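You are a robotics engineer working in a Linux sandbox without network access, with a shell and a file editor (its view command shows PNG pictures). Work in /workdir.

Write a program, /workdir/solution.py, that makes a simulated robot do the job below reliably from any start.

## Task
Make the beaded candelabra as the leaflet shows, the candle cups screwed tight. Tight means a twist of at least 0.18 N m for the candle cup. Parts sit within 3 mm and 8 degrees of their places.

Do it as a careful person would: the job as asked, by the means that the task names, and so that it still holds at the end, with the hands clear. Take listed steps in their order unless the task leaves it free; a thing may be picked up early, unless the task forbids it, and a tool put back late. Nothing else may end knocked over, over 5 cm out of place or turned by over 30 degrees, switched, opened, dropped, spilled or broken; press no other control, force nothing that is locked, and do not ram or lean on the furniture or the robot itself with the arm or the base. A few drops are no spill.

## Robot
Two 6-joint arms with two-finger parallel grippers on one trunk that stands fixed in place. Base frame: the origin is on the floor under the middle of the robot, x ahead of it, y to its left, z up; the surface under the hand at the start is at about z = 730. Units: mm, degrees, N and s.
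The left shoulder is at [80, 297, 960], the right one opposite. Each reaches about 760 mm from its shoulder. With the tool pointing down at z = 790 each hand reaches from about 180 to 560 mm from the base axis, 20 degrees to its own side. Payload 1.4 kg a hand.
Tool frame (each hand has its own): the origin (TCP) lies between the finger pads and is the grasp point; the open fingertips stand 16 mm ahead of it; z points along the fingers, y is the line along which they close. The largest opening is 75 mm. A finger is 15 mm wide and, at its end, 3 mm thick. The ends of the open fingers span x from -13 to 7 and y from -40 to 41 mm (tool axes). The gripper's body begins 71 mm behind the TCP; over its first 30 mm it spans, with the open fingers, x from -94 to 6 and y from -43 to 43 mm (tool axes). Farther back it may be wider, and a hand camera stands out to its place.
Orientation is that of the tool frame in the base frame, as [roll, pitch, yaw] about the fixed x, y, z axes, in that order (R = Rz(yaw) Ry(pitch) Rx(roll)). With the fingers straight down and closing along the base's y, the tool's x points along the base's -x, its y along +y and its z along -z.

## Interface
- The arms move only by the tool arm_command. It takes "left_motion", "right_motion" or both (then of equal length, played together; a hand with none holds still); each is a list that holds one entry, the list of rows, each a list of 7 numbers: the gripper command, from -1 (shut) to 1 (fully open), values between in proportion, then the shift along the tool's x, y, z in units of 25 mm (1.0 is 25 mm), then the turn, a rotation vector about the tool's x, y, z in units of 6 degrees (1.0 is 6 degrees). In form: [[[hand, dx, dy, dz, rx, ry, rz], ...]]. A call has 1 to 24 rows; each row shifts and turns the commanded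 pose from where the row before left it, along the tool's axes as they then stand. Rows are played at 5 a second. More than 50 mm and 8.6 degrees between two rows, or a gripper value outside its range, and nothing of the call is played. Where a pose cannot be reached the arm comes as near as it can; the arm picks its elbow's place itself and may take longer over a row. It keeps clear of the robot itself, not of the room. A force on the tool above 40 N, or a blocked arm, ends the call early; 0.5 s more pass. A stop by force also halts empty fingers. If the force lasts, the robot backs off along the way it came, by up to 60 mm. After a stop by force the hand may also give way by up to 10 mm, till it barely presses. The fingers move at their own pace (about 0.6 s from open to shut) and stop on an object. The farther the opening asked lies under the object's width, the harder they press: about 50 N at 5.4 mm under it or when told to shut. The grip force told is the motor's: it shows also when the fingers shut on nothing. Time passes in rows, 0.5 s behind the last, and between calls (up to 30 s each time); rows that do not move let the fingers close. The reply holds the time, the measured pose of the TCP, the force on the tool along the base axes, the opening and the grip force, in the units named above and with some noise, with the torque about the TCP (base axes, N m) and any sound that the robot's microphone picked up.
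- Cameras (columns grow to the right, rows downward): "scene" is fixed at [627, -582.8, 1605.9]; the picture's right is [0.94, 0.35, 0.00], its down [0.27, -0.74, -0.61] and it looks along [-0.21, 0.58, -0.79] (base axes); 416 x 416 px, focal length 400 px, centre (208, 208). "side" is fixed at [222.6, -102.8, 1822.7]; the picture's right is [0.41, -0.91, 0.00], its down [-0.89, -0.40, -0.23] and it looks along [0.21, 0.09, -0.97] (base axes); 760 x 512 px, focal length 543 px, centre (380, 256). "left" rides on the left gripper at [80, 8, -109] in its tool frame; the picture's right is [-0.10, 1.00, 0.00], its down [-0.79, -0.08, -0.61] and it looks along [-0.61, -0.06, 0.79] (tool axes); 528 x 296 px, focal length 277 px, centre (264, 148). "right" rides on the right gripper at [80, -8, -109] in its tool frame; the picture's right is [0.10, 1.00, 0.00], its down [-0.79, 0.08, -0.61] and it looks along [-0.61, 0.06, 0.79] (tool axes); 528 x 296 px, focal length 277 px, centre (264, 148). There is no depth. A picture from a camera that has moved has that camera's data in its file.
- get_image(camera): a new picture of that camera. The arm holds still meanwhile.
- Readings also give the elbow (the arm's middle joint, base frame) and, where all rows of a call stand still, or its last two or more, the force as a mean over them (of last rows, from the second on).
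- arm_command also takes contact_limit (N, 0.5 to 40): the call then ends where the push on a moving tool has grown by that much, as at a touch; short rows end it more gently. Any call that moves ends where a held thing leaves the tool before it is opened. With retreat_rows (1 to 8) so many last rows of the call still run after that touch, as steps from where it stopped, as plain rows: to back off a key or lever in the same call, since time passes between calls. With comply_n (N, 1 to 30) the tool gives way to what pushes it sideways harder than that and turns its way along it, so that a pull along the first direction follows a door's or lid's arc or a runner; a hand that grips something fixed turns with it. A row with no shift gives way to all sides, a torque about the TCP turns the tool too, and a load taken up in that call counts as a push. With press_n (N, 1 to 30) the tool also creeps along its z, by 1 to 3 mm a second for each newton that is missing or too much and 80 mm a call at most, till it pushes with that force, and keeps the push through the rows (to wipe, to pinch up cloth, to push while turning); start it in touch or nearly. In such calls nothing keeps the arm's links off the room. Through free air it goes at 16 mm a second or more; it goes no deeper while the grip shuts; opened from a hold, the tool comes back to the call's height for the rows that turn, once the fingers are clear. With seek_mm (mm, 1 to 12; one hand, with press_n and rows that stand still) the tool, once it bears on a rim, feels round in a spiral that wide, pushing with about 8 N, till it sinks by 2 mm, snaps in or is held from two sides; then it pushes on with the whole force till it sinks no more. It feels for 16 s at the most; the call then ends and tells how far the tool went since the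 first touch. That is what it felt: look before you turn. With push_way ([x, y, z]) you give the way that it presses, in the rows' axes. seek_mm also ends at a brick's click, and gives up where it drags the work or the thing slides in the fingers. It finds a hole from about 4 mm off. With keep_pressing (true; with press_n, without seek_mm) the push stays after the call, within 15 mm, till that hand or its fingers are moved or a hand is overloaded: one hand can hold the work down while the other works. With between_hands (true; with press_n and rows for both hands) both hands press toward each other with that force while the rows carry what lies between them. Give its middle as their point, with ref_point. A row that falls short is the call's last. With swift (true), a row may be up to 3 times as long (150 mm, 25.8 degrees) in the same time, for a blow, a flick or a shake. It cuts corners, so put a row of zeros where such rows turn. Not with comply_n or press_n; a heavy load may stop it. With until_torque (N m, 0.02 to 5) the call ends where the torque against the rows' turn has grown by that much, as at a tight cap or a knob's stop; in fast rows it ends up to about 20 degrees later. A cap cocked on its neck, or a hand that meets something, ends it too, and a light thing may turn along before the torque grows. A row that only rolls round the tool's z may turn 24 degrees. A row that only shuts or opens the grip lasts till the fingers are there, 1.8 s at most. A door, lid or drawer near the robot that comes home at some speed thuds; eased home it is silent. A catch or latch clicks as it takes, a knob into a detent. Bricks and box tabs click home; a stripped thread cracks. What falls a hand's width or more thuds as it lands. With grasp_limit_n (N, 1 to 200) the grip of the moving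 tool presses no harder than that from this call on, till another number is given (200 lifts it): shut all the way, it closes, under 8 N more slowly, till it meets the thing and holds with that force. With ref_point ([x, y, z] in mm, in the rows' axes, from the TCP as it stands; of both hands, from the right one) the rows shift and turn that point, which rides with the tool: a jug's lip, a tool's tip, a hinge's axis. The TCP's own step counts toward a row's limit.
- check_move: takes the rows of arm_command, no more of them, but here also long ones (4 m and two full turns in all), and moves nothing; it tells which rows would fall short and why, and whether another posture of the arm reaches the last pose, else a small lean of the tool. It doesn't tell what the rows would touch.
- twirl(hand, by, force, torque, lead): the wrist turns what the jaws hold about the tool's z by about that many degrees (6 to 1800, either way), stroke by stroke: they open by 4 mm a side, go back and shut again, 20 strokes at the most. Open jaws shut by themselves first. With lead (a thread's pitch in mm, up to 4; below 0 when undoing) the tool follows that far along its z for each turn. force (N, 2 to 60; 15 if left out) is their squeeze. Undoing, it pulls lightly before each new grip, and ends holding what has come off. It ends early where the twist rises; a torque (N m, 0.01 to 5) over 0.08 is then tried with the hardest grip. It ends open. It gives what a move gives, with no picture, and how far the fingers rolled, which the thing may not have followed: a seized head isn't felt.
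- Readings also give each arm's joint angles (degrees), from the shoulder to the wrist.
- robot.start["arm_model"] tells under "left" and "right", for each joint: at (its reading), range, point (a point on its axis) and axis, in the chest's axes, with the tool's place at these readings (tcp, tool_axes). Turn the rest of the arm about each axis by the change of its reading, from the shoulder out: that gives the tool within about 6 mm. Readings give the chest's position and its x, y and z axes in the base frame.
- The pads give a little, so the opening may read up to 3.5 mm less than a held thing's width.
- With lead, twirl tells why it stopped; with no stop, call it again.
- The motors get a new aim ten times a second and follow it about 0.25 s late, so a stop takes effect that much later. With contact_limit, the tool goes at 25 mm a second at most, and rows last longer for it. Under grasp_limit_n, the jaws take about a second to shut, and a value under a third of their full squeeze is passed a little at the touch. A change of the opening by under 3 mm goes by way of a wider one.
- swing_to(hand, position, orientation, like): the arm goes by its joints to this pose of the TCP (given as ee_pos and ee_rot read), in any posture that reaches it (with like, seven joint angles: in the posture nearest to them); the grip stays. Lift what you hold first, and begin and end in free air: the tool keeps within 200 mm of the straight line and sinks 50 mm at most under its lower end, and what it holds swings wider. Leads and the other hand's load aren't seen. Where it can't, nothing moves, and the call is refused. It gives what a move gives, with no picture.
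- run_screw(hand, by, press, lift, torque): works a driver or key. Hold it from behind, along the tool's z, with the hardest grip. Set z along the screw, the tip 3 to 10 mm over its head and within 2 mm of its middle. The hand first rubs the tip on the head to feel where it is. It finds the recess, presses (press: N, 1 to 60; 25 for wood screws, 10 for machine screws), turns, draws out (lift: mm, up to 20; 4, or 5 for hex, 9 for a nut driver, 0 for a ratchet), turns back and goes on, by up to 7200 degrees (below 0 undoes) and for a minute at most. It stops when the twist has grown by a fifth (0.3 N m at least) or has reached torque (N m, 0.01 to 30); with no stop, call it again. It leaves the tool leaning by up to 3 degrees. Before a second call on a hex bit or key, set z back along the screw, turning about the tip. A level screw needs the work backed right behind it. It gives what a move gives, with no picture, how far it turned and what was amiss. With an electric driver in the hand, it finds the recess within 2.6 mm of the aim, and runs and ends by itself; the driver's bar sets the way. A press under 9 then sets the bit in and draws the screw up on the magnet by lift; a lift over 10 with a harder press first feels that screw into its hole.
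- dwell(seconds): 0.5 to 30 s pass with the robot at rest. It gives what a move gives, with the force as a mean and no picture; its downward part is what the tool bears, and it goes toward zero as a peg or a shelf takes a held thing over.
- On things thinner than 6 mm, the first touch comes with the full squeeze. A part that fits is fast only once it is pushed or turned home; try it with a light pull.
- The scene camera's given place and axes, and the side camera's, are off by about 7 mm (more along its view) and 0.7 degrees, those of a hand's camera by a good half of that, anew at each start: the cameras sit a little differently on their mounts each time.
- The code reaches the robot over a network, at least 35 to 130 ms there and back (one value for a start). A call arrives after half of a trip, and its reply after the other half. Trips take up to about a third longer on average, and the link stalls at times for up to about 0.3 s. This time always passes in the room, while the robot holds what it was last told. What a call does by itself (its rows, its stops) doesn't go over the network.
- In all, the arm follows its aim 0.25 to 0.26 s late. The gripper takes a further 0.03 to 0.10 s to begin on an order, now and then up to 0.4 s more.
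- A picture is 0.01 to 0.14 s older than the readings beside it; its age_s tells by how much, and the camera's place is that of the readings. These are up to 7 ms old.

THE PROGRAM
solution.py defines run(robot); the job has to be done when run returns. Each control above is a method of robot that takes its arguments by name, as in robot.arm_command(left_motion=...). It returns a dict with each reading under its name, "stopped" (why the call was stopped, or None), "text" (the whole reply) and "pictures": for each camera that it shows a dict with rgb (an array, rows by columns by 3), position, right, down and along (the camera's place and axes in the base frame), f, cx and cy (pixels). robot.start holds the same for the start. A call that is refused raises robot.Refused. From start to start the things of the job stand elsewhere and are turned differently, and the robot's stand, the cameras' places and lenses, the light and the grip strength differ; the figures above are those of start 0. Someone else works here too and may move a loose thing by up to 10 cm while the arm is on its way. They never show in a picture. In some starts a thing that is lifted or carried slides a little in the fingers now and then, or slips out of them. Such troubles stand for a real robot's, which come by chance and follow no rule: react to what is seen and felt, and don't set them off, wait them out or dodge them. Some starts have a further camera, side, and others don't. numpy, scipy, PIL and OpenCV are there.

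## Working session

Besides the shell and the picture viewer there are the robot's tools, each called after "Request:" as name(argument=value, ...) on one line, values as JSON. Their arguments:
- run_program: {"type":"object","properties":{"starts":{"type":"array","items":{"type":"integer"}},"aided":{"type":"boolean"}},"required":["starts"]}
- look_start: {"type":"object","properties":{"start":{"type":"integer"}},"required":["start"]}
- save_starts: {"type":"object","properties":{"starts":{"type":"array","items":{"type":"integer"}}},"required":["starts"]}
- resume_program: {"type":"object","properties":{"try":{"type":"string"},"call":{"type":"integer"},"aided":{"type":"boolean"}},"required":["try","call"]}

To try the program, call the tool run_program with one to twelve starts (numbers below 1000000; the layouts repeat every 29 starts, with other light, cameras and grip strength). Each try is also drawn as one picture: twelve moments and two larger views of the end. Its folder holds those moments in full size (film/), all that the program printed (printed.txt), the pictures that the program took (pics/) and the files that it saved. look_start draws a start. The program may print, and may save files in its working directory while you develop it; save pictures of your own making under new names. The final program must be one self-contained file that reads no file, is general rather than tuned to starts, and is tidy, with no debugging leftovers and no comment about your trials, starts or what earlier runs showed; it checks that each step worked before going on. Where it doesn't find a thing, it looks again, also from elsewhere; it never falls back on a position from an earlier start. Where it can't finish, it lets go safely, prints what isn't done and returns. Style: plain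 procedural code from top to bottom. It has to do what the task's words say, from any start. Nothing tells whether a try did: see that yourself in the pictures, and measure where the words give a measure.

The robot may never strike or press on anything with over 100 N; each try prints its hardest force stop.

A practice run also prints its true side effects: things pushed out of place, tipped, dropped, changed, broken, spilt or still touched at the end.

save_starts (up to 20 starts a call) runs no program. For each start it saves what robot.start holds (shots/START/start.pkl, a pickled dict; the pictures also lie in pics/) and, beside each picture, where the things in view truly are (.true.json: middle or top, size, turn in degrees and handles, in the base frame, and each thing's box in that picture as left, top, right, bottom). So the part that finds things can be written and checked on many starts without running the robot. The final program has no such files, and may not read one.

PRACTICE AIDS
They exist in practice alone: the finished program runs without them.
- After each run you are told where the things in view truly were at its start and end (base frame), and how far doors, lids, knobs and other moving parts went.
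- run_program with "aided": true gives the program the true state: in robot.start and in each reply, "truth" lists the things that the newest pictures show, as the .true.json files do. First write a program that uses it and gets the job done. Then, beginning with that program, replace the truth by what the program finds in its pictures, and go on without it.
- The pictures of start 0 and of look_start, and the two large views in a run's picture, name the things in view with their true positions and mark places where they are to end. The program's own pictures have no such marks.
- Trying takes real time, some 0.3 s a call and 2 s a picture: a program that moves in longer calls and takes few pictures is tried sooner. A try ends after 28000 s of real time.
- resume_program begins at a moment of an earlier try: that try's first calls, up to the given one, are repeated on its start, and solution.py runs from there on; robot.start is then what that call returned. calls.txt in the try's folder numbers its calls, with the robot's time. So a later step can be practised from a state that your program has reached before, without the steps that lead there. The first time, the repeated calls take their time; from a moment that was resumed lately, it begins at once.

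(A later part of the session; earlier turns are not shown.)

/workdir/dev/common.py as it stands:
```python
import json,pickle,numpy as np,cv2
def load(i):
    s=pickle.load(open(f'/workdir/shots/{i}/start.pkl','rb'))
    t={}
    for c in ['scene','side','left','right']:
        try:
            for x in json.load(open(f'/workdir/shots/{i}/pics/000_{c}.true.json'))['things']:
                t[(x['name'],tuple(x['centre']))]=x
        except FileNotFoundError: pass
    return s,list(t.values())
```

Request:
run_program(starts=[9,31], aided=true)

```text
start 9: the program ran to its end; ended at 72 s after 90 calls; force stops 0; side effects: none; picture: runs/005_start9/film.png
truly, at the start (base frame, mm): blue round bead middle [456.0, 288.0, 749.0], turned -56.0 degrees; white disc bead middle [507.0, -179.0, 745.0], turned 93.0 degrees; orange barrel bead middle [462.0, 155.0, 751.0], turned 36.0 degrees; drip dish middle [583.0, 404.0, 735.0], turned 52.0 degrees; green large round bead middle [515.0, -110.0, 752.0], turned -120.0 degrees; white disc bead middle [376.0, 125.0, 736.0], turned 128.0 degrees; red lantern bead middle [598.0, 84.0, 749.0], turned 95.0 degrees; orange barrel bead middle [437.0, 103.0, 751.0], turned 91.0 degrees; red lantern bead middle [341.0, 55.0, 740.0], turned 85.0 degrees; blue round bead middle [455.0, 221.0, 749.0], turned 101.0 degrees; drip dish middle [347.0, 207.0, 735.0], turned 83.0 degrees; blue round bead middle [542.0, -316.0, 740.0], turned -38.0 degrees; white disc bead middle [459.0, 44.0, 745.0], turned 75.0 degrees; orange barrel bead middle [424.0, -32.0, 751.0], turned 90.0 degrees; drip dish middle [425.0, -154.0, 744.0], turned 18.0 degrees; candle cup middle [617.0, -67.0, 757.0], turned 16.0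 degrees
truly, at the end (base frame, mm): blue round bead middle [456.0, 288.0, 749.0], turned -56.0 degrees; white disc bead middle [507.0, -179.0, 745.0], turned 93.0 degrees; orange barrel bead middle [462.0, 155.0, 751.0], turned 36.0 degrees; drip dish middle [583.0, 404.0, 735.0], turned 52.0 degrees; green large round bead middle [515.0, -110.0, 752.0], turned -120.0 degrees; white disc bead middle [376.0, 125.0, 736.0], turned 128.0 degrees; red lantern bead middle [598.0, 84.0, 749.0], turned 95.0 degrees; orange barrel bead middle [437.0, 103.0, 751.0], turned 91.0 degrees; red lantern bead middle [341.0, 55.0, 740.0], turned 85.0 degrees; blue round bead middle [455.0, 221.0, 749.0], turned 101.0 degrees; drip dish middle [347.0, 207.0, 735.0], turned 83.0 degrees; blue round bead middle [542.0, -316.0, 740.0], turned -38.0 degrees; white disc bead middle [459.0, 44.0, 745.0], turned 75.0 degrees; orange barrel bead middle [424.0, -32.0, 751.0], turned 90.0 degrees; drip dish middle [425.0, -154.0, 744.0], turned 18.0 degrees; candle cup middle [617.0, -67.0, 757.0], turned 16.0 degrees
7  0.96 14.34] F [-3.4, 1.8, -0.9] w 75.0 0.7 None
go left [510.3  40.  940. ] 1 err [16.3 54.8  7.4] [ 1.27  1.42 14.24] F [3.1, -1.2, 1.2] w 75.0 0.91 None
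pic left rep 2.12
go left [510.3  40.  930. ] 1 err [16.1 55.7  7.5] [ 1.27  1.42 14.34] F [2.9, -2.0, 0.1] w 75.0 0.74 None
go left [510.3  40.  940. ] 1 err [18.  55.3  9.4] [ 1.07  0.96 14.34] F [-2.3, 1.8, -0.9] w 75.0 0.91 None
pic left rep 2.18
go left [510.3  40.  940. ] 1 err [18.  55.3  9.4] [ 1.07  0.96 14.34] F [-2.7, 0.7, -0.5] w 75.0 1.19 None
pic left fine 2.12
go left [511.3  40.  940. ] 1 err [17.4 55.2  9.3] [ 1.07  0.96 14.34] F [-2.5, 1.4, -0.1] w 75.0 0.92 None
pic left fine 3.09
go left [512.3  40.  940. ] 1 err [17.6 55.6  9.1] [ 1.07  0.96 14.44] F [-2.6, 1.0, -0.8] w 75.0 1.16 None
pic left fine 2.15
go left [513.3  40.  940. ] 1 err [17.8 56.   8.8] [ 1.07  0.96 14.44] F [-2.2, 0.6, -1.5] w 75.0 0.84 None
pic left fine 2.12
go left [512.3  40.  940. ] 1 err [18.1 55.9  8.1] [ 1.11  1.05 14.34] F [1.5, -0.1, 1.1] w 75.0 0.74 None
pic left fine 2.02
go left [511.3  40.  940. ] 1 err [17.8 56.   7.3] [ 1.23  1.33 14.34] F [2.5, -1.1, 0.3] w 75.0 0.71 None
pic left fine 2.15
go left [510.3  40.  940. ] 1 err [17.6 55.9  7.1] [ 1.23  1.33 14.24] F [1.9, -1.5, -0.2] w 75.0 0.87 None
pic left fine 3.03
UNREACHABLE left [380, 130, 1000] [-25.03412529  30.81985396  60.67657661  88.50356943   0.
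 -25.03412529]
go right [ 340.  -40. 1050.] 14 err [12.7 -6.2  4.9] [-0.97  0.49 -7.18] F [2.0, 1.3, 1.5] w 75.0 2.9 None
pic right geo 2.4
go right [ 340.  -20. 1070.] 2 err [14.5 -4.9  5.6] [-0.67  0.56 -6.57] F [2.7, 1.1, 1.4] w 75.0 0.8 None
pic right geo 2.1
go left [510.3  40.  940. ] 1 err [17.9 55.7  8.4] [ 1.19  1.24 14.24] F [-1.8, 0.7, -0.8] w 0.0 1.45 None
go right [ 340.  -20. 1070.] 1 err [14.9 -5.7  6.1] [-0.67  0.51 -6.65] F [0.2, 0.3, 1.3] w 0.0 1.45 None
pic right geo 2.88
pic left geo 1.84
go left [510.3  40.  940. ] 1 err [17.9 55.6  8.4] [ 1.19  1.24 14.24] F [-0.5, -0.7, -0.4] w 26.0 1.36 None
go right [ 340.  -20. 1070.] 1 err [14.6 -5.3  6.3] [-0.67  0.51 -6.55] F [-0.2, -0.2, 0.4] w 75.0 1.36 None
pic left geo 1.95
UNREACHABLE left [380, 130, 1000] [-25.03412529  30.81985396  60.67657661  88.50356943   0.
 -25.03412529]
go left [ 380.  170. 1000.] 16 err [-8.3 17.5 13.5] [ 1.5   0.99 13.81] F [2.6, -1.0, 1.7] w 75.0 3.57 None
pic right geo 2.85
go left [ 380.  170. 1000.] 23 err [-8.1 17.3 12.5] [ 0.94  0.52 14.5 ] F [-1.8, 0.7, -1.3] w 75.0 3.73 None
pic right geo 3.05

start 31: the program ran to its end; ended at 70 s after 90 calls; force stops 0; side effects: none; picture: runs/005_start31/film.png
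truly, at the start (base frame, mm): blue round bead middle [593.0, 95.0, 749.0], turned 103.0 degrees; white disc bead middle [321.0, -224.0, 736.0], turned 176.0 degrees; orange barrel bead middle [373.0, 123.0, 742.0], turned -62.0 degrees; drip dish middle [436.0, 103.0, 744.0], turned -90.0 degrees; green large round bead middle [632.0, -301.0, 752.0], turned -77.0 degrees; white disc bead middle [474.0, 311.0, 736.0], turned -112.0 degrees; red lantern bead middle [546.0, -207.0, 749.0], turned -7.0 degrees; orange barrel bead middle [632.0, -48.0, 751.0], turned -105.0 degrees; red lantern bead middle [443.0, -198.0, 749.0], turned -9.0 degrees; blue round bead middle [542.0, 212.0, 749.0], turned 8.0 degrees; drip dish middle [358.0, 37.0, 735.0], turned 112.0 degrees; blue round bead middle [436.0, -390.0, 740.0], turned -11.0 degrees; white disc bead middle [452.0, 202.0, 745.0], turned -177.0 degrees; orange barrel bead middle [360.0, -94.0, 742.0], turned -48.0 degrees; drip dish middle [437.0, -123.0, 744.0], turned 127.0 degrees; candle cup middle [274.0, -139.0, 748.0], turned -155.0 degrees
truly, at the end (base frame, mm): blue round bead middle [593.0, 95.0, 749.0], turned 103.0 degrees; white disc bead middle [321.0, -224.0, 736.0], turned 176.0 degrees; orange barrel bead middle [373.0, 123.0, 742.0], turned -62.0 degrees; drip dish middle [436.0, 103.0, 744.0], turned -90.0 degrees; green large round bead middle [632.0, -301.0, 752.0], turned -77.0 degrees; white disc bead middle [474.0, 311.0, 736.0], turned -112.0 degrees; red lantern bead middle [546.0, -207.0, 749.0], turned -7.0 degrees; orange barrel bead middle [632.0, -48.0, 751.0], turned -105.0 degrees; red lantern bead middle [443.0, -198.0, 749.0], turned -9.0 degrees; blue round bead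 middle [542.0, 212.0, 749.0], turned 8.0 degrees; drip dish middle [358.0, 37.0, 735.0], turned 112.0 degrees; blue round bead middle [436.0, -390.0, 740.0], turned -11.0 degrees; white disc bead middle [452.0, 202.0, 745.0], turned -177.0 degrees; orange barrel bead middle [360.0, -94.0, 742.0], turned -48.0 degrees; drip dish middle [437.0, -123.0, 744.0], turned 127.0 degrees; candle cup middle [274.0, -139.0, 748.0], turned -155.0 degrees
94 13.89] F [-5.5, 2.8, -2.2] w 74.9 0.78 None
go left [510.3  40.  940. ] 1 err [16.8 54.7  5.9] [ 1.52  1.31 13.88] F [2.0, -0.7, 2.0] w 74.9 1.81 None
pic left rep 2.1
go left [510.3  40.  930. ] 1 err [16.2 55.2  5.4] [ 1.48  1.22 13.89] F [3.5, -1.4, 0.8] w 74.9 0.89 None
go left [510.3  40.  940. ] 1 err [17.1 54.5  6.5] [ 1.4   1.04 13.89] F [-0.4, -0.1, -0.6] w 74.9 0.87 None
pic left rep 2.07
go left [510.3  40.  940. ] 1 err [17.1 54.5  6.5] [ 1.4   1.04 13.89] F [-0.9, 0.8, -0.3] w 74.9 1.1 None
pic left fine 2.42
go left [511.3  40.  940. ] 1 err [17.4 54.6  7.4] [ 1.32  0.85 13.89] F [-5.2, 2.6, -1.1] w 74.9 0.87 None
pic left fine 2.25
go left [512.3  40.  940. ] 1 err [17.4 55.4  7.2] [ 1.32  0.85 13.99] F [-2.9, 0.7, -0.9] w 74.9 0.97 None
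pic left fine 3.02
go left [513.3  40.  940. ] 1 err [16.7 55.2  7.6] [ 1.32  0.85 13.99] F [-2.5, 0.6, -0.5] w 74.9 1.01 None
pic left fine 2.18
go left [512.3  40.  940. ] 1 err [16.7 54.9  6.2] [ 1.44  1.13 13.89] F [-2.7, 1.3, -0.5] w 74.9 0.96 None
pic left fine 2.11
go left [511.3  40.  940. ] 1 err [16.6 55.6  5.4] [ 1.48  1.22 13.89] F [1.5, -0.8, 0.0] w 74.9 0.91 None
pic left fine 2.07
go left [510.3  40.  940. ] 1 err [17.  55.1  5.5] [ 1.48  1.22 13.79] F [3.0, -1.1, -0.6] w 74.9 1.16 None
pic left fine 2.15
UNREACHABLE left [380, 130, 1000] [-25.03412529  30.81985396  60.67657661  88.50356943   0.
 -25.03412529]
go right [ 340.  -40. 1050.] 14 err [11.9 -5.   5.1] [-0.87  0.55 -6.71] F [2.7, 1.1, 2.2] w 74.9 3.87 None
pic right geo 3.09
go right [ 340.  -20. 1070.] 2 err [14.1 -4.9  4.5] [-0.88  0.4  -6.71] F [2.6, 0.5, 0.9] w 74.9 0.92 None
pic right geo 2.28
go left [510.3  40.  940. ] 1 err [16.7 54.9  6.9] [ 1.36  0.94 13.79] F [-1.3, 1.0, -1.2] w 0.0 2.1 None
go right [ 340.  -20. 1070.] 1 err [14.5 -4.7  5.3] [-0.88  0.35 -6.69] F [-1.2, -0.3, -0.3] w 0.0 2.1 None
pic right geo 2.01
pic left geo 1.92
go left [510.3  40.  940. ] 1 err [16.7 54.9  7. ] [ 1.36  0.94 13.79] F [-0.1, 0.5, -0.3] w 25.8 1.25 None
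go right [ 340.  -20. 1070.] 1 err [14.7 -4.7  5.6] [-0.88  0.34 -6.59] F [-1.1, 0.2, -0.1] w 74.9 1.25 None
pic left geo 2.69
UNREACHABLE left [380, 130, 1000] [-25.03412529  30.81985396  60.67657661  88.50356943   0.
 -25.03412529]
go left [ 380.  170. 1000.] 16 err [-8.5 18.3 11. ] [ 1.2   0.95 13.71] F [0.1, -0.2, 0.6] w 74.9 2.33 None
pic right geo 2.02
go left [ 380.  170. 1000.] 23 err [-9.1 18.3 11.7] [ 1.    0.93 14.11] F [-2.2, 0.6, -0.9] w 74.9 2.97 None
pic right geo 2.94
```

```bash
ls /workdir/runs/*
```

```text
/workdir/runs/003_start3:
pics

/workdir/runs/004_start0:
calls.txt
film
film.png
pics
printed.txt
solution.py

/workdir/runs/005_start31:
calls.txt
film
film.png
log.pkl
pics
printed.txt
solution.py

/workdir/runs/005_start9:
calls.txt
film
film.png
log.pkl
pics
printed.txt
solution.py
```

```bash
cd /workdir; grep -v '^pic' runs/005_start9/printed.txt | head -34 | cut -c1-150; awk '/^pic/{s+=$NF} /^go/{s+=$(NF-1)} END{print s}' runs/005_start9/printed.txt; python3 -c "
import cv2,numpy as np,pickle
L=pickle.load(open('runs/005_start9/log.pkl','rb'))
ims=[cv2.resize(x['pic']['rgb'][::-1,::-1,::-1],None,fx=1.5,fy=1.5,interpolation=cv2.INTER_CUBIC) for x in L if x['tag']=='geo']
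if len(ims)%2: ims.append(ims[0]*0)
cv2.imwrite('pics/a.png',np.vstack([np.hstack(ims[i:i+2]) for i in range(0,len(ims),2)]))
"
```

```text
go left [370.1 412.9 980. ] 8 err [-0.4  0.   0.7] [ 0.45 -0.37  0.08] F [0.3, -0.3, 0.3] w 75.0 2.59 None
go right [ 370.1 -412.9  980. ] 8 err [15.5 -4.2 -3.4] [-1.46 -3.41 -0.09] F [-2.3, 0.5, -2.4] w 75.0 2.59 None
go left [508.3 339.2 950. ] 5 err [ 0.7 -1.9  0.7] [-0.11  0.09 -0.02] F [5.0, 0.7, 1.9] w 75.0 1.99 None
go right [ 508.3 -339.2  950. ] 5 err [ 0.8  1.7 -0.4] [ 0.18 -0.22 -0.16] F [-3.1, -0.2, -1.6] w 75.0 1.99 None
go left [482.9 146.1 960. ] 5 err [-0.2 -1.3 -0.4] [-0.32  0.37 -0.38] F [1.5, -1.1, -0.5] w 75.0 1.89 None
go right [ 482.9 -146.1  960. ] 5 err [-0.7  1.2  0.2] [-0.08  0.21 -0.03] F [2.3, 0.5, 1.5] w 75.0 1.89 None
go left [345.8 135.  980. ] 6 err [ 0.9 -0.4 -0.2] [ 0.21 -0.24  0.37] F [2.7, -1.5, 0.4] w 75.0 2.24 None
go right [ 345.8 -135.   980. ] 6 err [15.4  7.6 -3.9] [ 1.91 -3.52 -0.09] F [-0.9, -0.5, -2.0] w 75.0 2.24 None
go left [330.3 110.7 940. ] 6 err [ 5.9  7.9 13.5] [ 1.12  1.35 13.31] F [1.9, -1.2, -0.1] w 75.0 1.87 None
go right [ 330.3 -110.7  940. ] 6 err [ 2.9 -4.3  6.4] [-0.84  0.58 -7.  ] F [-1.6, -0.9, -1.1] w 75.0 1.87 None
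go left [427.1 201.6 900. ] 10 err [-19.8  28.1  13.8] [ 0.9   1.41 13.2 ] F [-0.3, 0.3, 0.0] w 75.0 2.95 None
go right [ 427.1 -201.6  900. ] 10 err [ -8.9 -15.3   5.4] [-0.39  0.66 -6.53] F [1.6, 0.7, -0.6] w 75.0 2.95 None
go left [387.7  70.6 960. ] 12 err [14.6 23.5 11.6] [ 1.3   1.09 14.47] F [-2.9, 1.3, -1.2] w 75.0 3.62 None
go right [387.7 -70.6 960. ] 12 err [  7.8 -11.4   6.4] [-0.38  0.16 -6.98] F [-2.4, -0.7, -1.1] w 75.0 3.62 None
go left [460. 300. 930.] 7 err [-46.5  35.6  15.4] [ 1.36  1.03 14.3 ] F [-1.8, 0.1, -1.1] w 75.0 2.56 None
go right [ 460. -300.  930.] 7 err [-21.3 -19.2   6.9] [-0.78  0.63 -6.87] F [4.0, -0.4, 0.1] w 75.0 2.56 None
go left [552.4 386.8 900. ] 4 err [-70.1  57.1  16.9] [ 1.42  1.17 14.09] F [-1.2, -0.8, 0.6] w 75.0 1.63 None
go right [ 552.4 -386.8  900. ] 4 err [-32.  -30.2   7.3] [-0.76  0.23 -6.6 ] F [2.2, -1.3, 1.1] w 75.0 1.64 None
go left [611.5 202.8 880. ] 6 err [-26.7  74.4  11.4] [ 1.03  1.04 13.78] F [-2.8, 0.4, 0.3] w 75.0 2.62 None
go right [ 611.5 -202.8  880. ] 6 err [-10.4 -36.7   5.1] [-0.53  0.38 -6.37] F [-2.5, -0.5, 0.3] w 75.0 2.62 None
go left [377.2 152.1 880. ] 7 err [-7.3 19.9 13.4] [ 1.13  1.32 13.93] F [1.6, -0.7, 0.0] w 75.0 2.1 None
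go right [ 377.2 -152.1  880. ] 7 err [-2.5 -9.3  6. ] [-0.26  0.65 -6.6 ] F [1.9, 0.9, 0.2] w 75.0 2.1 None
go left [388.9 180.3 860. ] 5 err [-15.8  21.8  13.2] [ 1.16  1.29 14.04] F [2.5, 0.0, 0.4] w 75.0 1.8 None
go right [ 388.9 -180.3  860. ] 5 err [ -6.3 -11.4   5.9] [-0.5   0.53 -6.55] F [-3.3, -1.0, 0.0] w 75.0 1.8 None
go left [422.5 469.  940. ] 9 err [-85.8  20.2  19. ] [ 1.45  1.11 14.56] F [-1.0, -0.2, -0.3] w 75.0 2.53 None
go right [ 422.5 -469.   940. ] 9 err [-40.8 -12.9   9.8] [-0.61  0.51 -6.83] F [-0.7, 0.4, -0.1] w 75.0 2.53 None
go left [410. 300. 980.] 5 err [-42.1  21.8  16.1] [ 1.08  0.94 14.1 ] F [0.2, 0.1, 0.3] w 75.0 1.69 None
go right [ 404.7 -360.8  980. ] 5 err [-25.5 -10.8   7.6] [-0.2   0.46 -6.65] F [-1.0, 0.1, -1.4] w 75.0 1.69 None
go left [510.3  40.  940. ] 8 err [16.4 54.8  9.3] [ 1.11  1.27 14.39] F [-3.2, 1.0, -1.6] w 75.0 3.01 None
go left [510.3  40.  940. ] 1 err [16.3 54.5  9.5] [ 1.07  1.18 14.29] F [-2.6, 0.4, -0.7] w 75.0 0.84 None
go left [525.3  40.  940. ] 1 err [16.3 59.5  9. ] [ 0.99  0.99 14.29] F [-4.1, 3.1, -1.2] w 75.0 0.81 None
go left [510.3  40.  940. ] 1 err [16.7 56.1  7.2] [ 1.19  1.45 13.99] F [3.3, -1.4, 0.8] w 75.0 0.97 None
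go left [495.3  40.  940. ] 1 err [17.4 52.   7.4] [ 1.19  1.45 13.99] F [4.1, -2.5, 0.9] w 75.0 0.81 None
go left [510.3  40.  940. ] 1 err [17.4 54.8  9. ] [ 0.99  0.99 14.29] F [-3.6, 0.8, -1.4] w 75.0 0.95 None
229.37
```

View /workdir/pics/a.png

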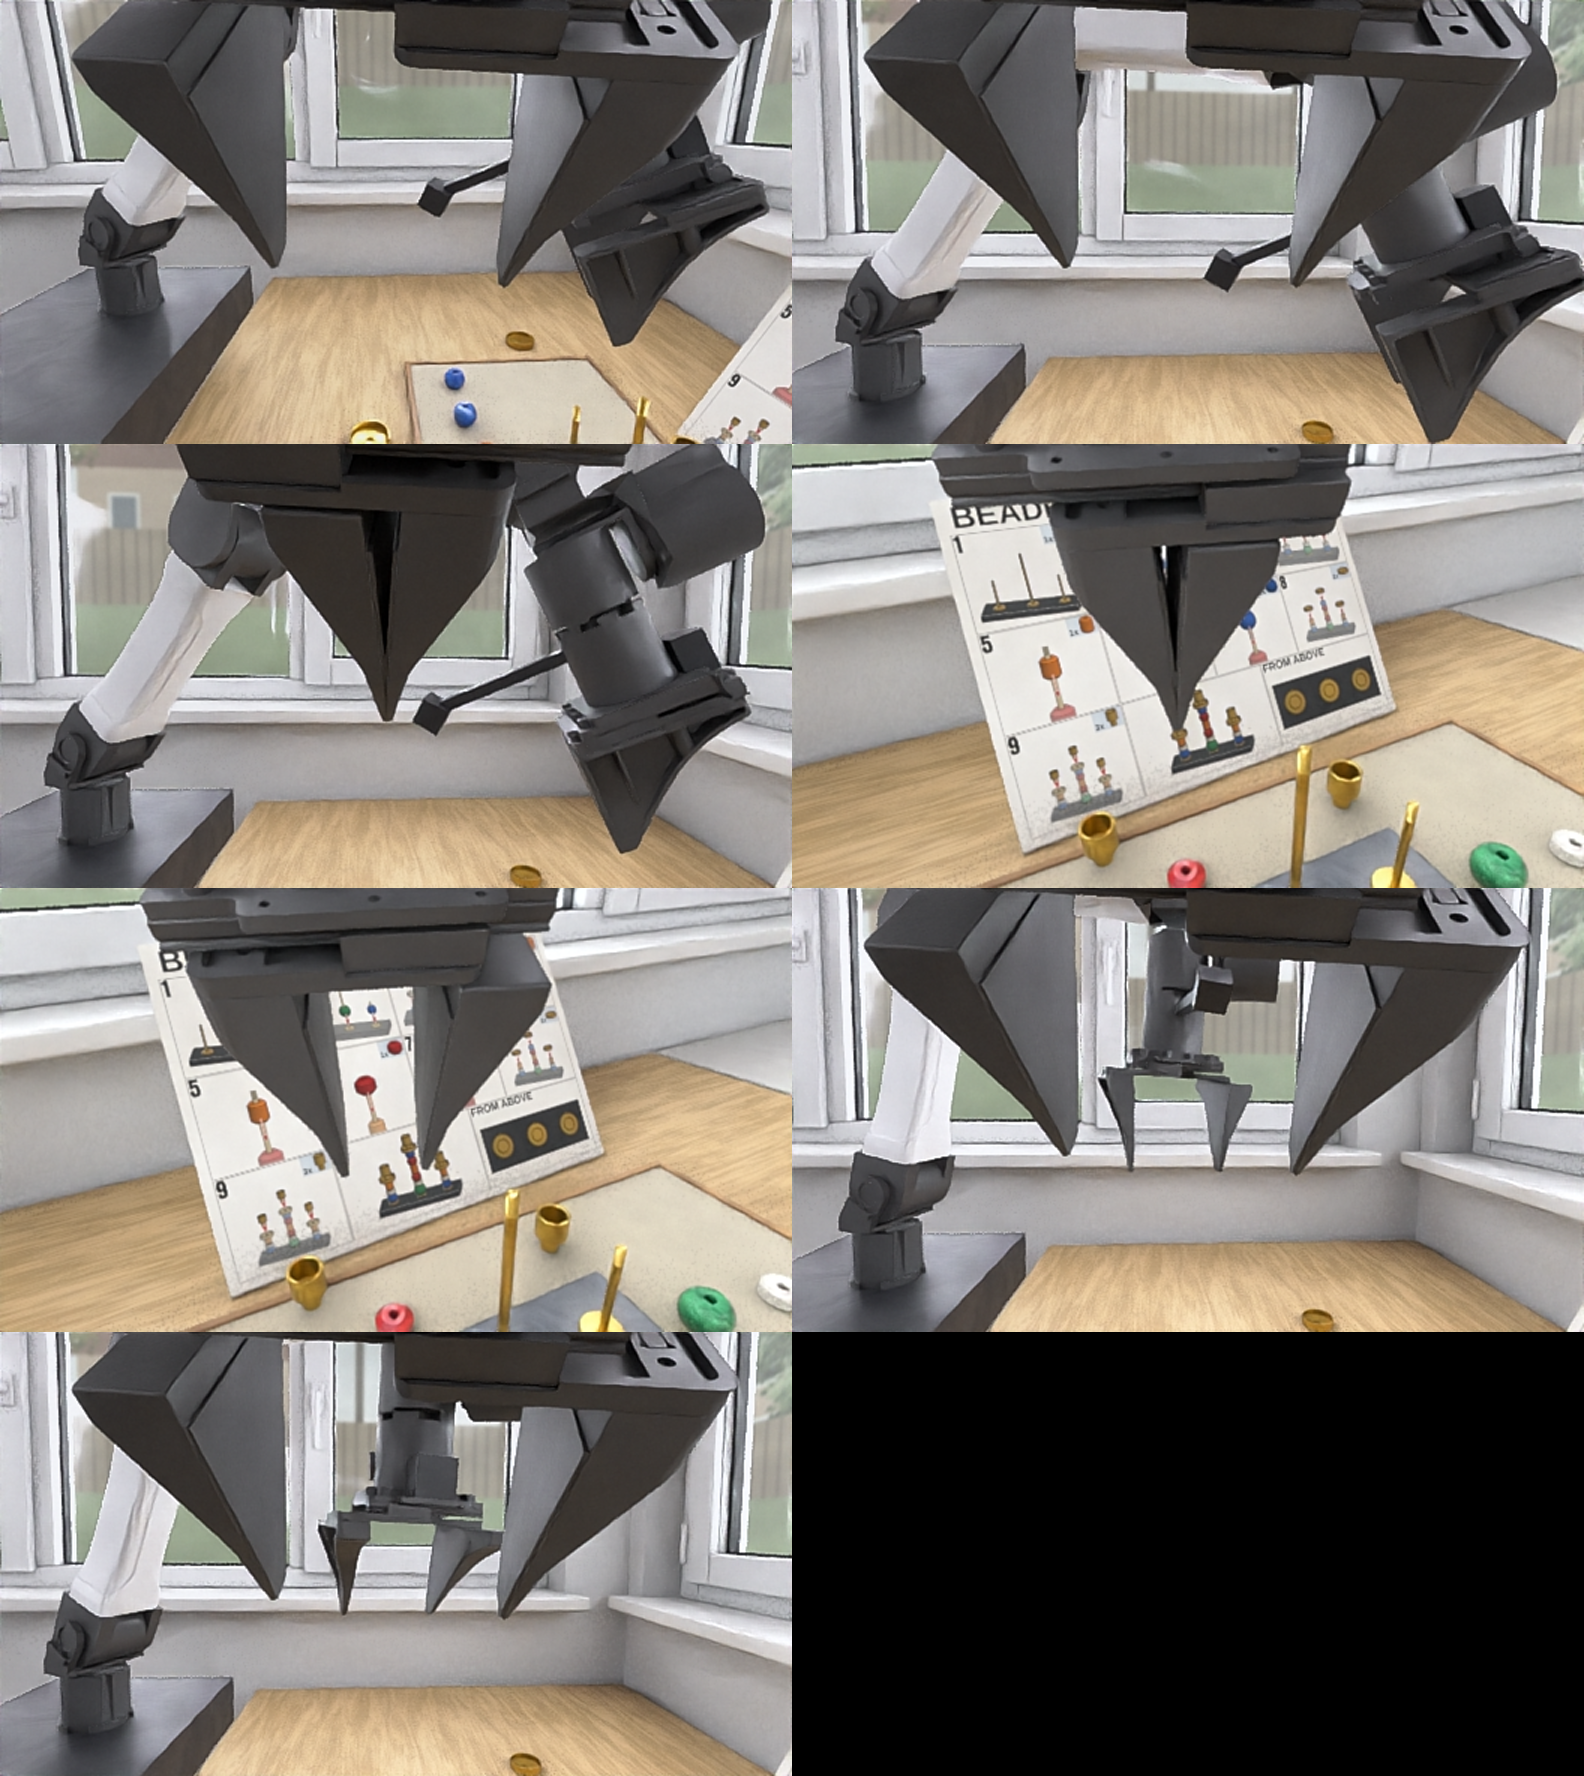

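```bash
cd /workdir; python3 -c "
import pickle
s=pickle.load(open('shots/9/start.pkl','rb'));print(s['arm_model']['right']['range'],s['arm_model']['left']['range'])
L=pickle.load(open('runs/005_start9/log.pkl','rb'))
for k in (2,8,10): print(L[k]['read']['text'])
"; cat > dev/crops.py <<'E'
import sys;sys.path.insert(0,'dev')
from common import *
rows={}
for i in range(40):
    s,_=load(i)
    for c in ['left','right']:
        p=s['pictures'][c];H,W=p['rgb'].shape[:2]
        for x in json.load(open(f'shots/{i}/pics/000_{c}.true.json'))['things']:
            if 'box' not in x: continue
            b=x['box'];u,v=(b[0]+b[2])//2,(b[1]+b[3])//2;r=int(max(b[2]-b[0],b[3]-b[1])*0.8)
            if u-r<0 or v-r<0 or u+r>W or v+r>H: continue
            im=p['rgb'][v-r:v+r,u-r:u+r]
            if np.mean(im.max(2)<110)>0.2: continue
            rows.setdefault(x['name'],[]).append(cv2.resize(im[::-1,::-1,::-1],(64,64),interpolation=cv2.INTER_CUBIC))
out=[]
for n,v in rows.items():
    k=3 if n[:4] in('whit','oran','drip') else 1
    v=(v+[v[0]*0]*100)[:25*k]
    out+=[np.hstack(v[j*25:j*25+25]) for j in range(k)]
cv2.imwrite('pics/a.png',np.vstack(out))
E
python3 dev/crops.py
```

```text
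[[-148.0, 173.0], [-88.0, 118.0], [0.0, 0.0], [2.0, 175.0], [-88.0, 88.0], [2.0, 178.0], [-118.0, 118.0]] [[-148.0, 173.0], [-88.0, 118.0], [0.0, 0.0], [2.0, 175.0], [-88.0, 88.0], [2.0, 178.0], [-118.0, 118.0]]
time: 2.6
left_ee_pos: [369.7, 412.9, 980.7]
left_ee_rot: [179.7, -4.5, -159.9]
left_wrist_force: [0.3, -0.3, 0.3]
left_moment: [0.04, 0.01, 0.04]
left_width: 75.0
left_grip_force: 0.0
left_joint angles: [-19.9, 27.3, 0.0, 71.3, 85.9, 90.3, 0.2]
left_elbow: [193.0, 348.0, 1194.0]
right_ee_pos: [385.6, -417.1, 976.6]
right_ee_rot: [-179.8, -1.3, 159.9]
right_wrist_force: [-2.3, 0.5, -2.4]
right_moment: [-0.16, -0.27, 0.0]
right_width: 75.0
right_grip_force: 0.1
right_joint angles: [-19.8, 28.1, 0.0, 70.5, 82.7, 90.2, 0.3]
right_elbow: [196.0, -348.9, 1193.2]
left joints allow a turn about the tool's z of: [120.0, -120.0]
right joints allow a turn about the tool's z of: [120.0, -120.0]
chest position: [-0.1, 0.0, 959.9]
chest axes: [[1.0, 0.0, 0.0], [0.0, 1.0, 0.0], [0.0, 0.0, 1.0]]
time: 8.6
left_ee_pos: [346.7, 134.6, 979.8]
left_ee_rot: [179.7, -4.9, 150.4]
left_wrist_force: [2.7, -1.5, 0.4]
left_moment: [-0.03, -0.01, -0.01]
left_width: 75.0
left_grip_force: 0.1
left_joint angles: [30.0, 28.1, 0.0, 70.6, 86.3, 90.2, 0.4]
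left_elbow: [185.0, 228.0, 1192.9]
right_ee_pos: [361.2, -127.4, 976.1]
right_ee_rot: [-179.9, -1.0, -150.1]
right_wrist_force: [-0.9, -0.5, -2.0]
right_moment: [0.15, -0.29, 0.0]
right_width: 75.0
right_grip_force: 0.2
right_joint angles: [29.8, 28.1, 0.0, 70.5, 82.4, 90.1, -0.1]
right_elbow: [185.0, -227.9, 1193.0]
left joints allow a turn about the tool's z of: [120.0, -120.0]
right joints allow a turn about the tool's z of: [120.0, -120.0]
chest position: [-0.1, 0.0, 959.9]
chest axes: [[1.0, 0.0, 0.0], [0.0, 1.0, 0.0], [0.0, 0.0, 1.0]]
time: 10.6
left_ee_pos: [336.2, 118.6, 953.5]
left_ee_rot: [-179.3, -1.6, 123.3]
left_wrist_force: [1.9, -1.2, -0.1]
left_moment: [0.02, -0.01, 0.0]
left_width: 75.0
left_grip_force: 0.1
left_joint angles: [36.0, 23.8, 0.0, 82.1, 75.9, 89.9, -20.8]
left_elbow: [162.0, 226.1, 1202.0]
left hand out of reach, approached as far as the arm can: row 5 (row 5: the arm would meet the other arm; short by 8.0 mm and 7.0 degrees)
right_ee_pos: [333.2, -115.0, 946.4]
right_ee_rot: [179.8, -1.0, -117.0]
right_wrist_force: [-1.6, -0.9, -1.1]
right_moment: [0.01, -0.02, -0.02]
right_width: 75.0
right_grip_force: 0.0
right_joint angles: [37.5, 22.6, 0.0, 85.2, 73.2, 90.2, -25.5]
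right_elbow: [155.9, -226.1, 1204.0]
left joints allow a turn about the tool's z of: [0.0, -140.0]
right joints allow a turn about the tool's z of: [150.0, -90.0]
chest position: [-0.1, 0.0, 959.9]
chest axes: [[1.0, 0.0, 0.0], [0.0, 1.0, 0.0], [0.0, 0.0, 1.0]]
```

View /workdir/pics/a.png

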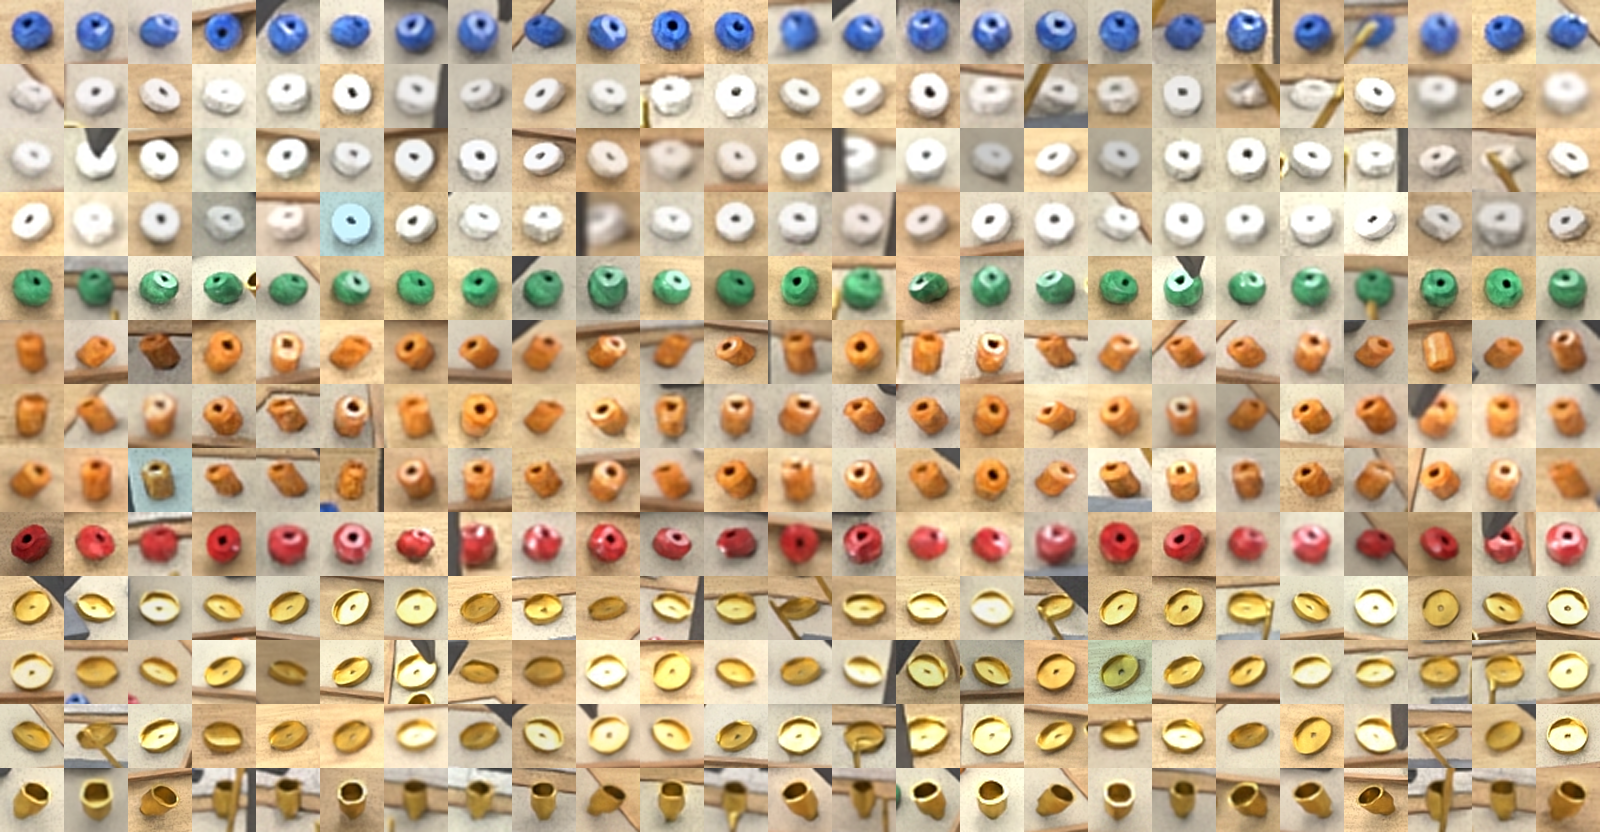

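```bash
cd /workdir; cat > dev/colstat.py <<'E'
import sys;sys.path.insert(0,'dev')
from common import *
np.set_printoptions(precision=2,suppress=True,linewidth=200)
def feat(im):
    l=np.log(im.astype(np.float32)+8)
    return np.dstack([l[...,0]-l[...,1],l[...,1]-l[...,2],l.mean(2)])
acc={};pix={}
for i in range(40):
    s,_=load(i)
    for c in ['left','right']:
        p=s['pictures'][c];H,W=p['rgb'].shape[:2]
        F=feat(cv2.GaussianBlur(p['rgb'],(0,0),0.7))
        low=F[170:,90:440].reshape(-1,3)
        L=low[:,2];g=low[L<np.percentile(L,45)];g=np.median(g,0)
        top=F[:100].reshape(-1,3);top=top[top[:,1]-g[1]>0.17];wood=np.median(top,0)
        acc.setdefault('grip',[]).append(np.r_[g,g]);acc.setdefault('wood',[]).append(np.r_[wood,wood-g])
        for x in json.load(open(f'shots/{i}/pics/000_{c}.true.json'))['things']:
            if 'box' not in x: continue
            b=x['box'];u,v=(b[0]+b[2])//2,(b[1]+b[3])//2;r=int(max(b[2]-b[0],b[3]-b[1])*0.8)
            if u-r<0 or v-r<0 or u+r>W or v+r>H: continue
            im=p['rgb'][v-r:v+r,u-r:u+r]
            if np.mean(im.max(2)<110)>0.2: continue
            yy,xx=np.mgrid[:H,:W];d=np.hypot((xx+.5-(b[0]+b[2])/2)/(b[2]-b[0])*2,(yy+.5-(b[1]+b[3])/2)/(b[3]-b[1])*2)
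            m=np.median(F[d<0.62],0)
            acc.setdefault(x['name'],[]).append(np.r_[m,m-g]);pix.setdefault(x['name'],[]).append(F[d<0.62]-g)
            if x['foot_top_z'][0]>735:
                m=np.median(F[(d>1.4)&(d<1.8)],0);acc.setdefault('mat',[]).append(np.r_[m,m-g]);pix.setdefault('mat',[]).append(F[(d>1.4)&(d<1.8)]-g)
            else: pix.setdefault('wood',[]).append(F[(d>1.4)&(d<1.8)]-g)
for k,v in acc.items():
    v=np.array(v);print(k.ljust(24),len(v),'mean',v.mean(0),'sd',v.std(0),'min',v.min(0)[3:],'max',v.max(0)[3:])
im=np.full((1000,1200,3),255,np.uint8)
col={'blue':(255,0,0),'whit':(200,200,0),'oran':(0,128,255),'drip':(0,200,200),'gree':(0,160,0),'red ':(0,0,255),'cand':(0,90,120),'mat':(120,120,120),'wood':(200,0,200)}
for k,v in pix.items():
    v=np.vstack(v);v=v[np.random.permutation(len(v))[:5000]]
    for a,b,_ in v: cv2.circle(im,(int(480+a*450),int(680-b*450)),1,col[k[:4]],-1)
for t in np.arange(-1,1.6,.25):
    cv2.line(im,(int(480+t*450),0),(int(480+t*450),1000),(0,0,0) if t==0 else (220,220,220));cv2.line(im,(0,int(680-t*450)),(1200,int(680-t*450)),(0,0,0) if t==0 else (220,220,220))
cv2.imwrite('pics/a.png',im)
E
python3 dev/colstat.py
```

```text
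grip                     80 mean [ 0.02 -0.    4.37  0.02 -0.    4.37] sd [0.03 0.02 0.09 0.03 0.02 0.09] min [-0.18 -0.11  4.04] max [0.08 0.04 4.6 ]
wood                     80 mean [0.15 0.26 5.26 0.13 0.26 0.89] sd [0.03 0.02 0.08 0.02 0.01 0.06] min [0.01 0.24 0.73] max [0.16 0.29 1.  ]
blue round bead          122 mean [-0.36 -0.5   4.79 -0.38 -0.5   0.41] sd [0.1  0.08 0.12 0.1  0.08 0.1 ] min [-0.56 -0.62  0.13] max [ 0.   -0.06  0.74]
white disc bead          140 mean [ 0.01  0.02  5.48 -0.01  0.02  1.11] sd [0.02 0.02 0.09 0.02 0.02 0.09] min [-0.06 -0.02  0.41] max [0.04 0.12 1.37]
mat                      410 mean [0.06 0.11 5.3  0.04 0.11 0.92] sd [0.03 0.02 0.11 0.02 0.02 0.08] min [-0.03  0.05  0.64] max [0.16 0.26 1.11]
green large round bead   38 mean [-0.59  0.33  4.78 -0.61  0.33  0.38] sd [0.09 0.05 0.14 0.1  0.05 0.12] min [-0.76  0.18  0.07] max [-0.35  0.39  0.64]
orange barrel bead       133 mean [0.46 0.7  4.81 0.43 0.7  0.44] sd [0.08 0.16 0.16 0.07 0.16 0.14] min [0.03 0.26 0.16] max [0.52 1.01 0.84]
red lantern bead         90 mean [0.94 0.01 4.65 0.92 0.01 0.27] sd [0.19 0.03 0.2  0.19 0.03 0.17] min [ 0.38 -0.05 -0.09] max [1.26 0.1  0.78]
drip dish                103 mean [0.11 0.52 5.22 0.09 0.52 0.85] sd [0.1  0.25 0.24 0.09 0.25 0.24] min [-0.04 -0.01  0.27] max [0.26 0.85 1.23]
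candle cup               28 mean [0.28 0.86 4.62 0.26 0.86 0.25] sd [0.05 0.08 0.11 0.04 0.08 0.1 ] min [0.21 0.76 0.05] max [0.34 1.07 0.45]
```

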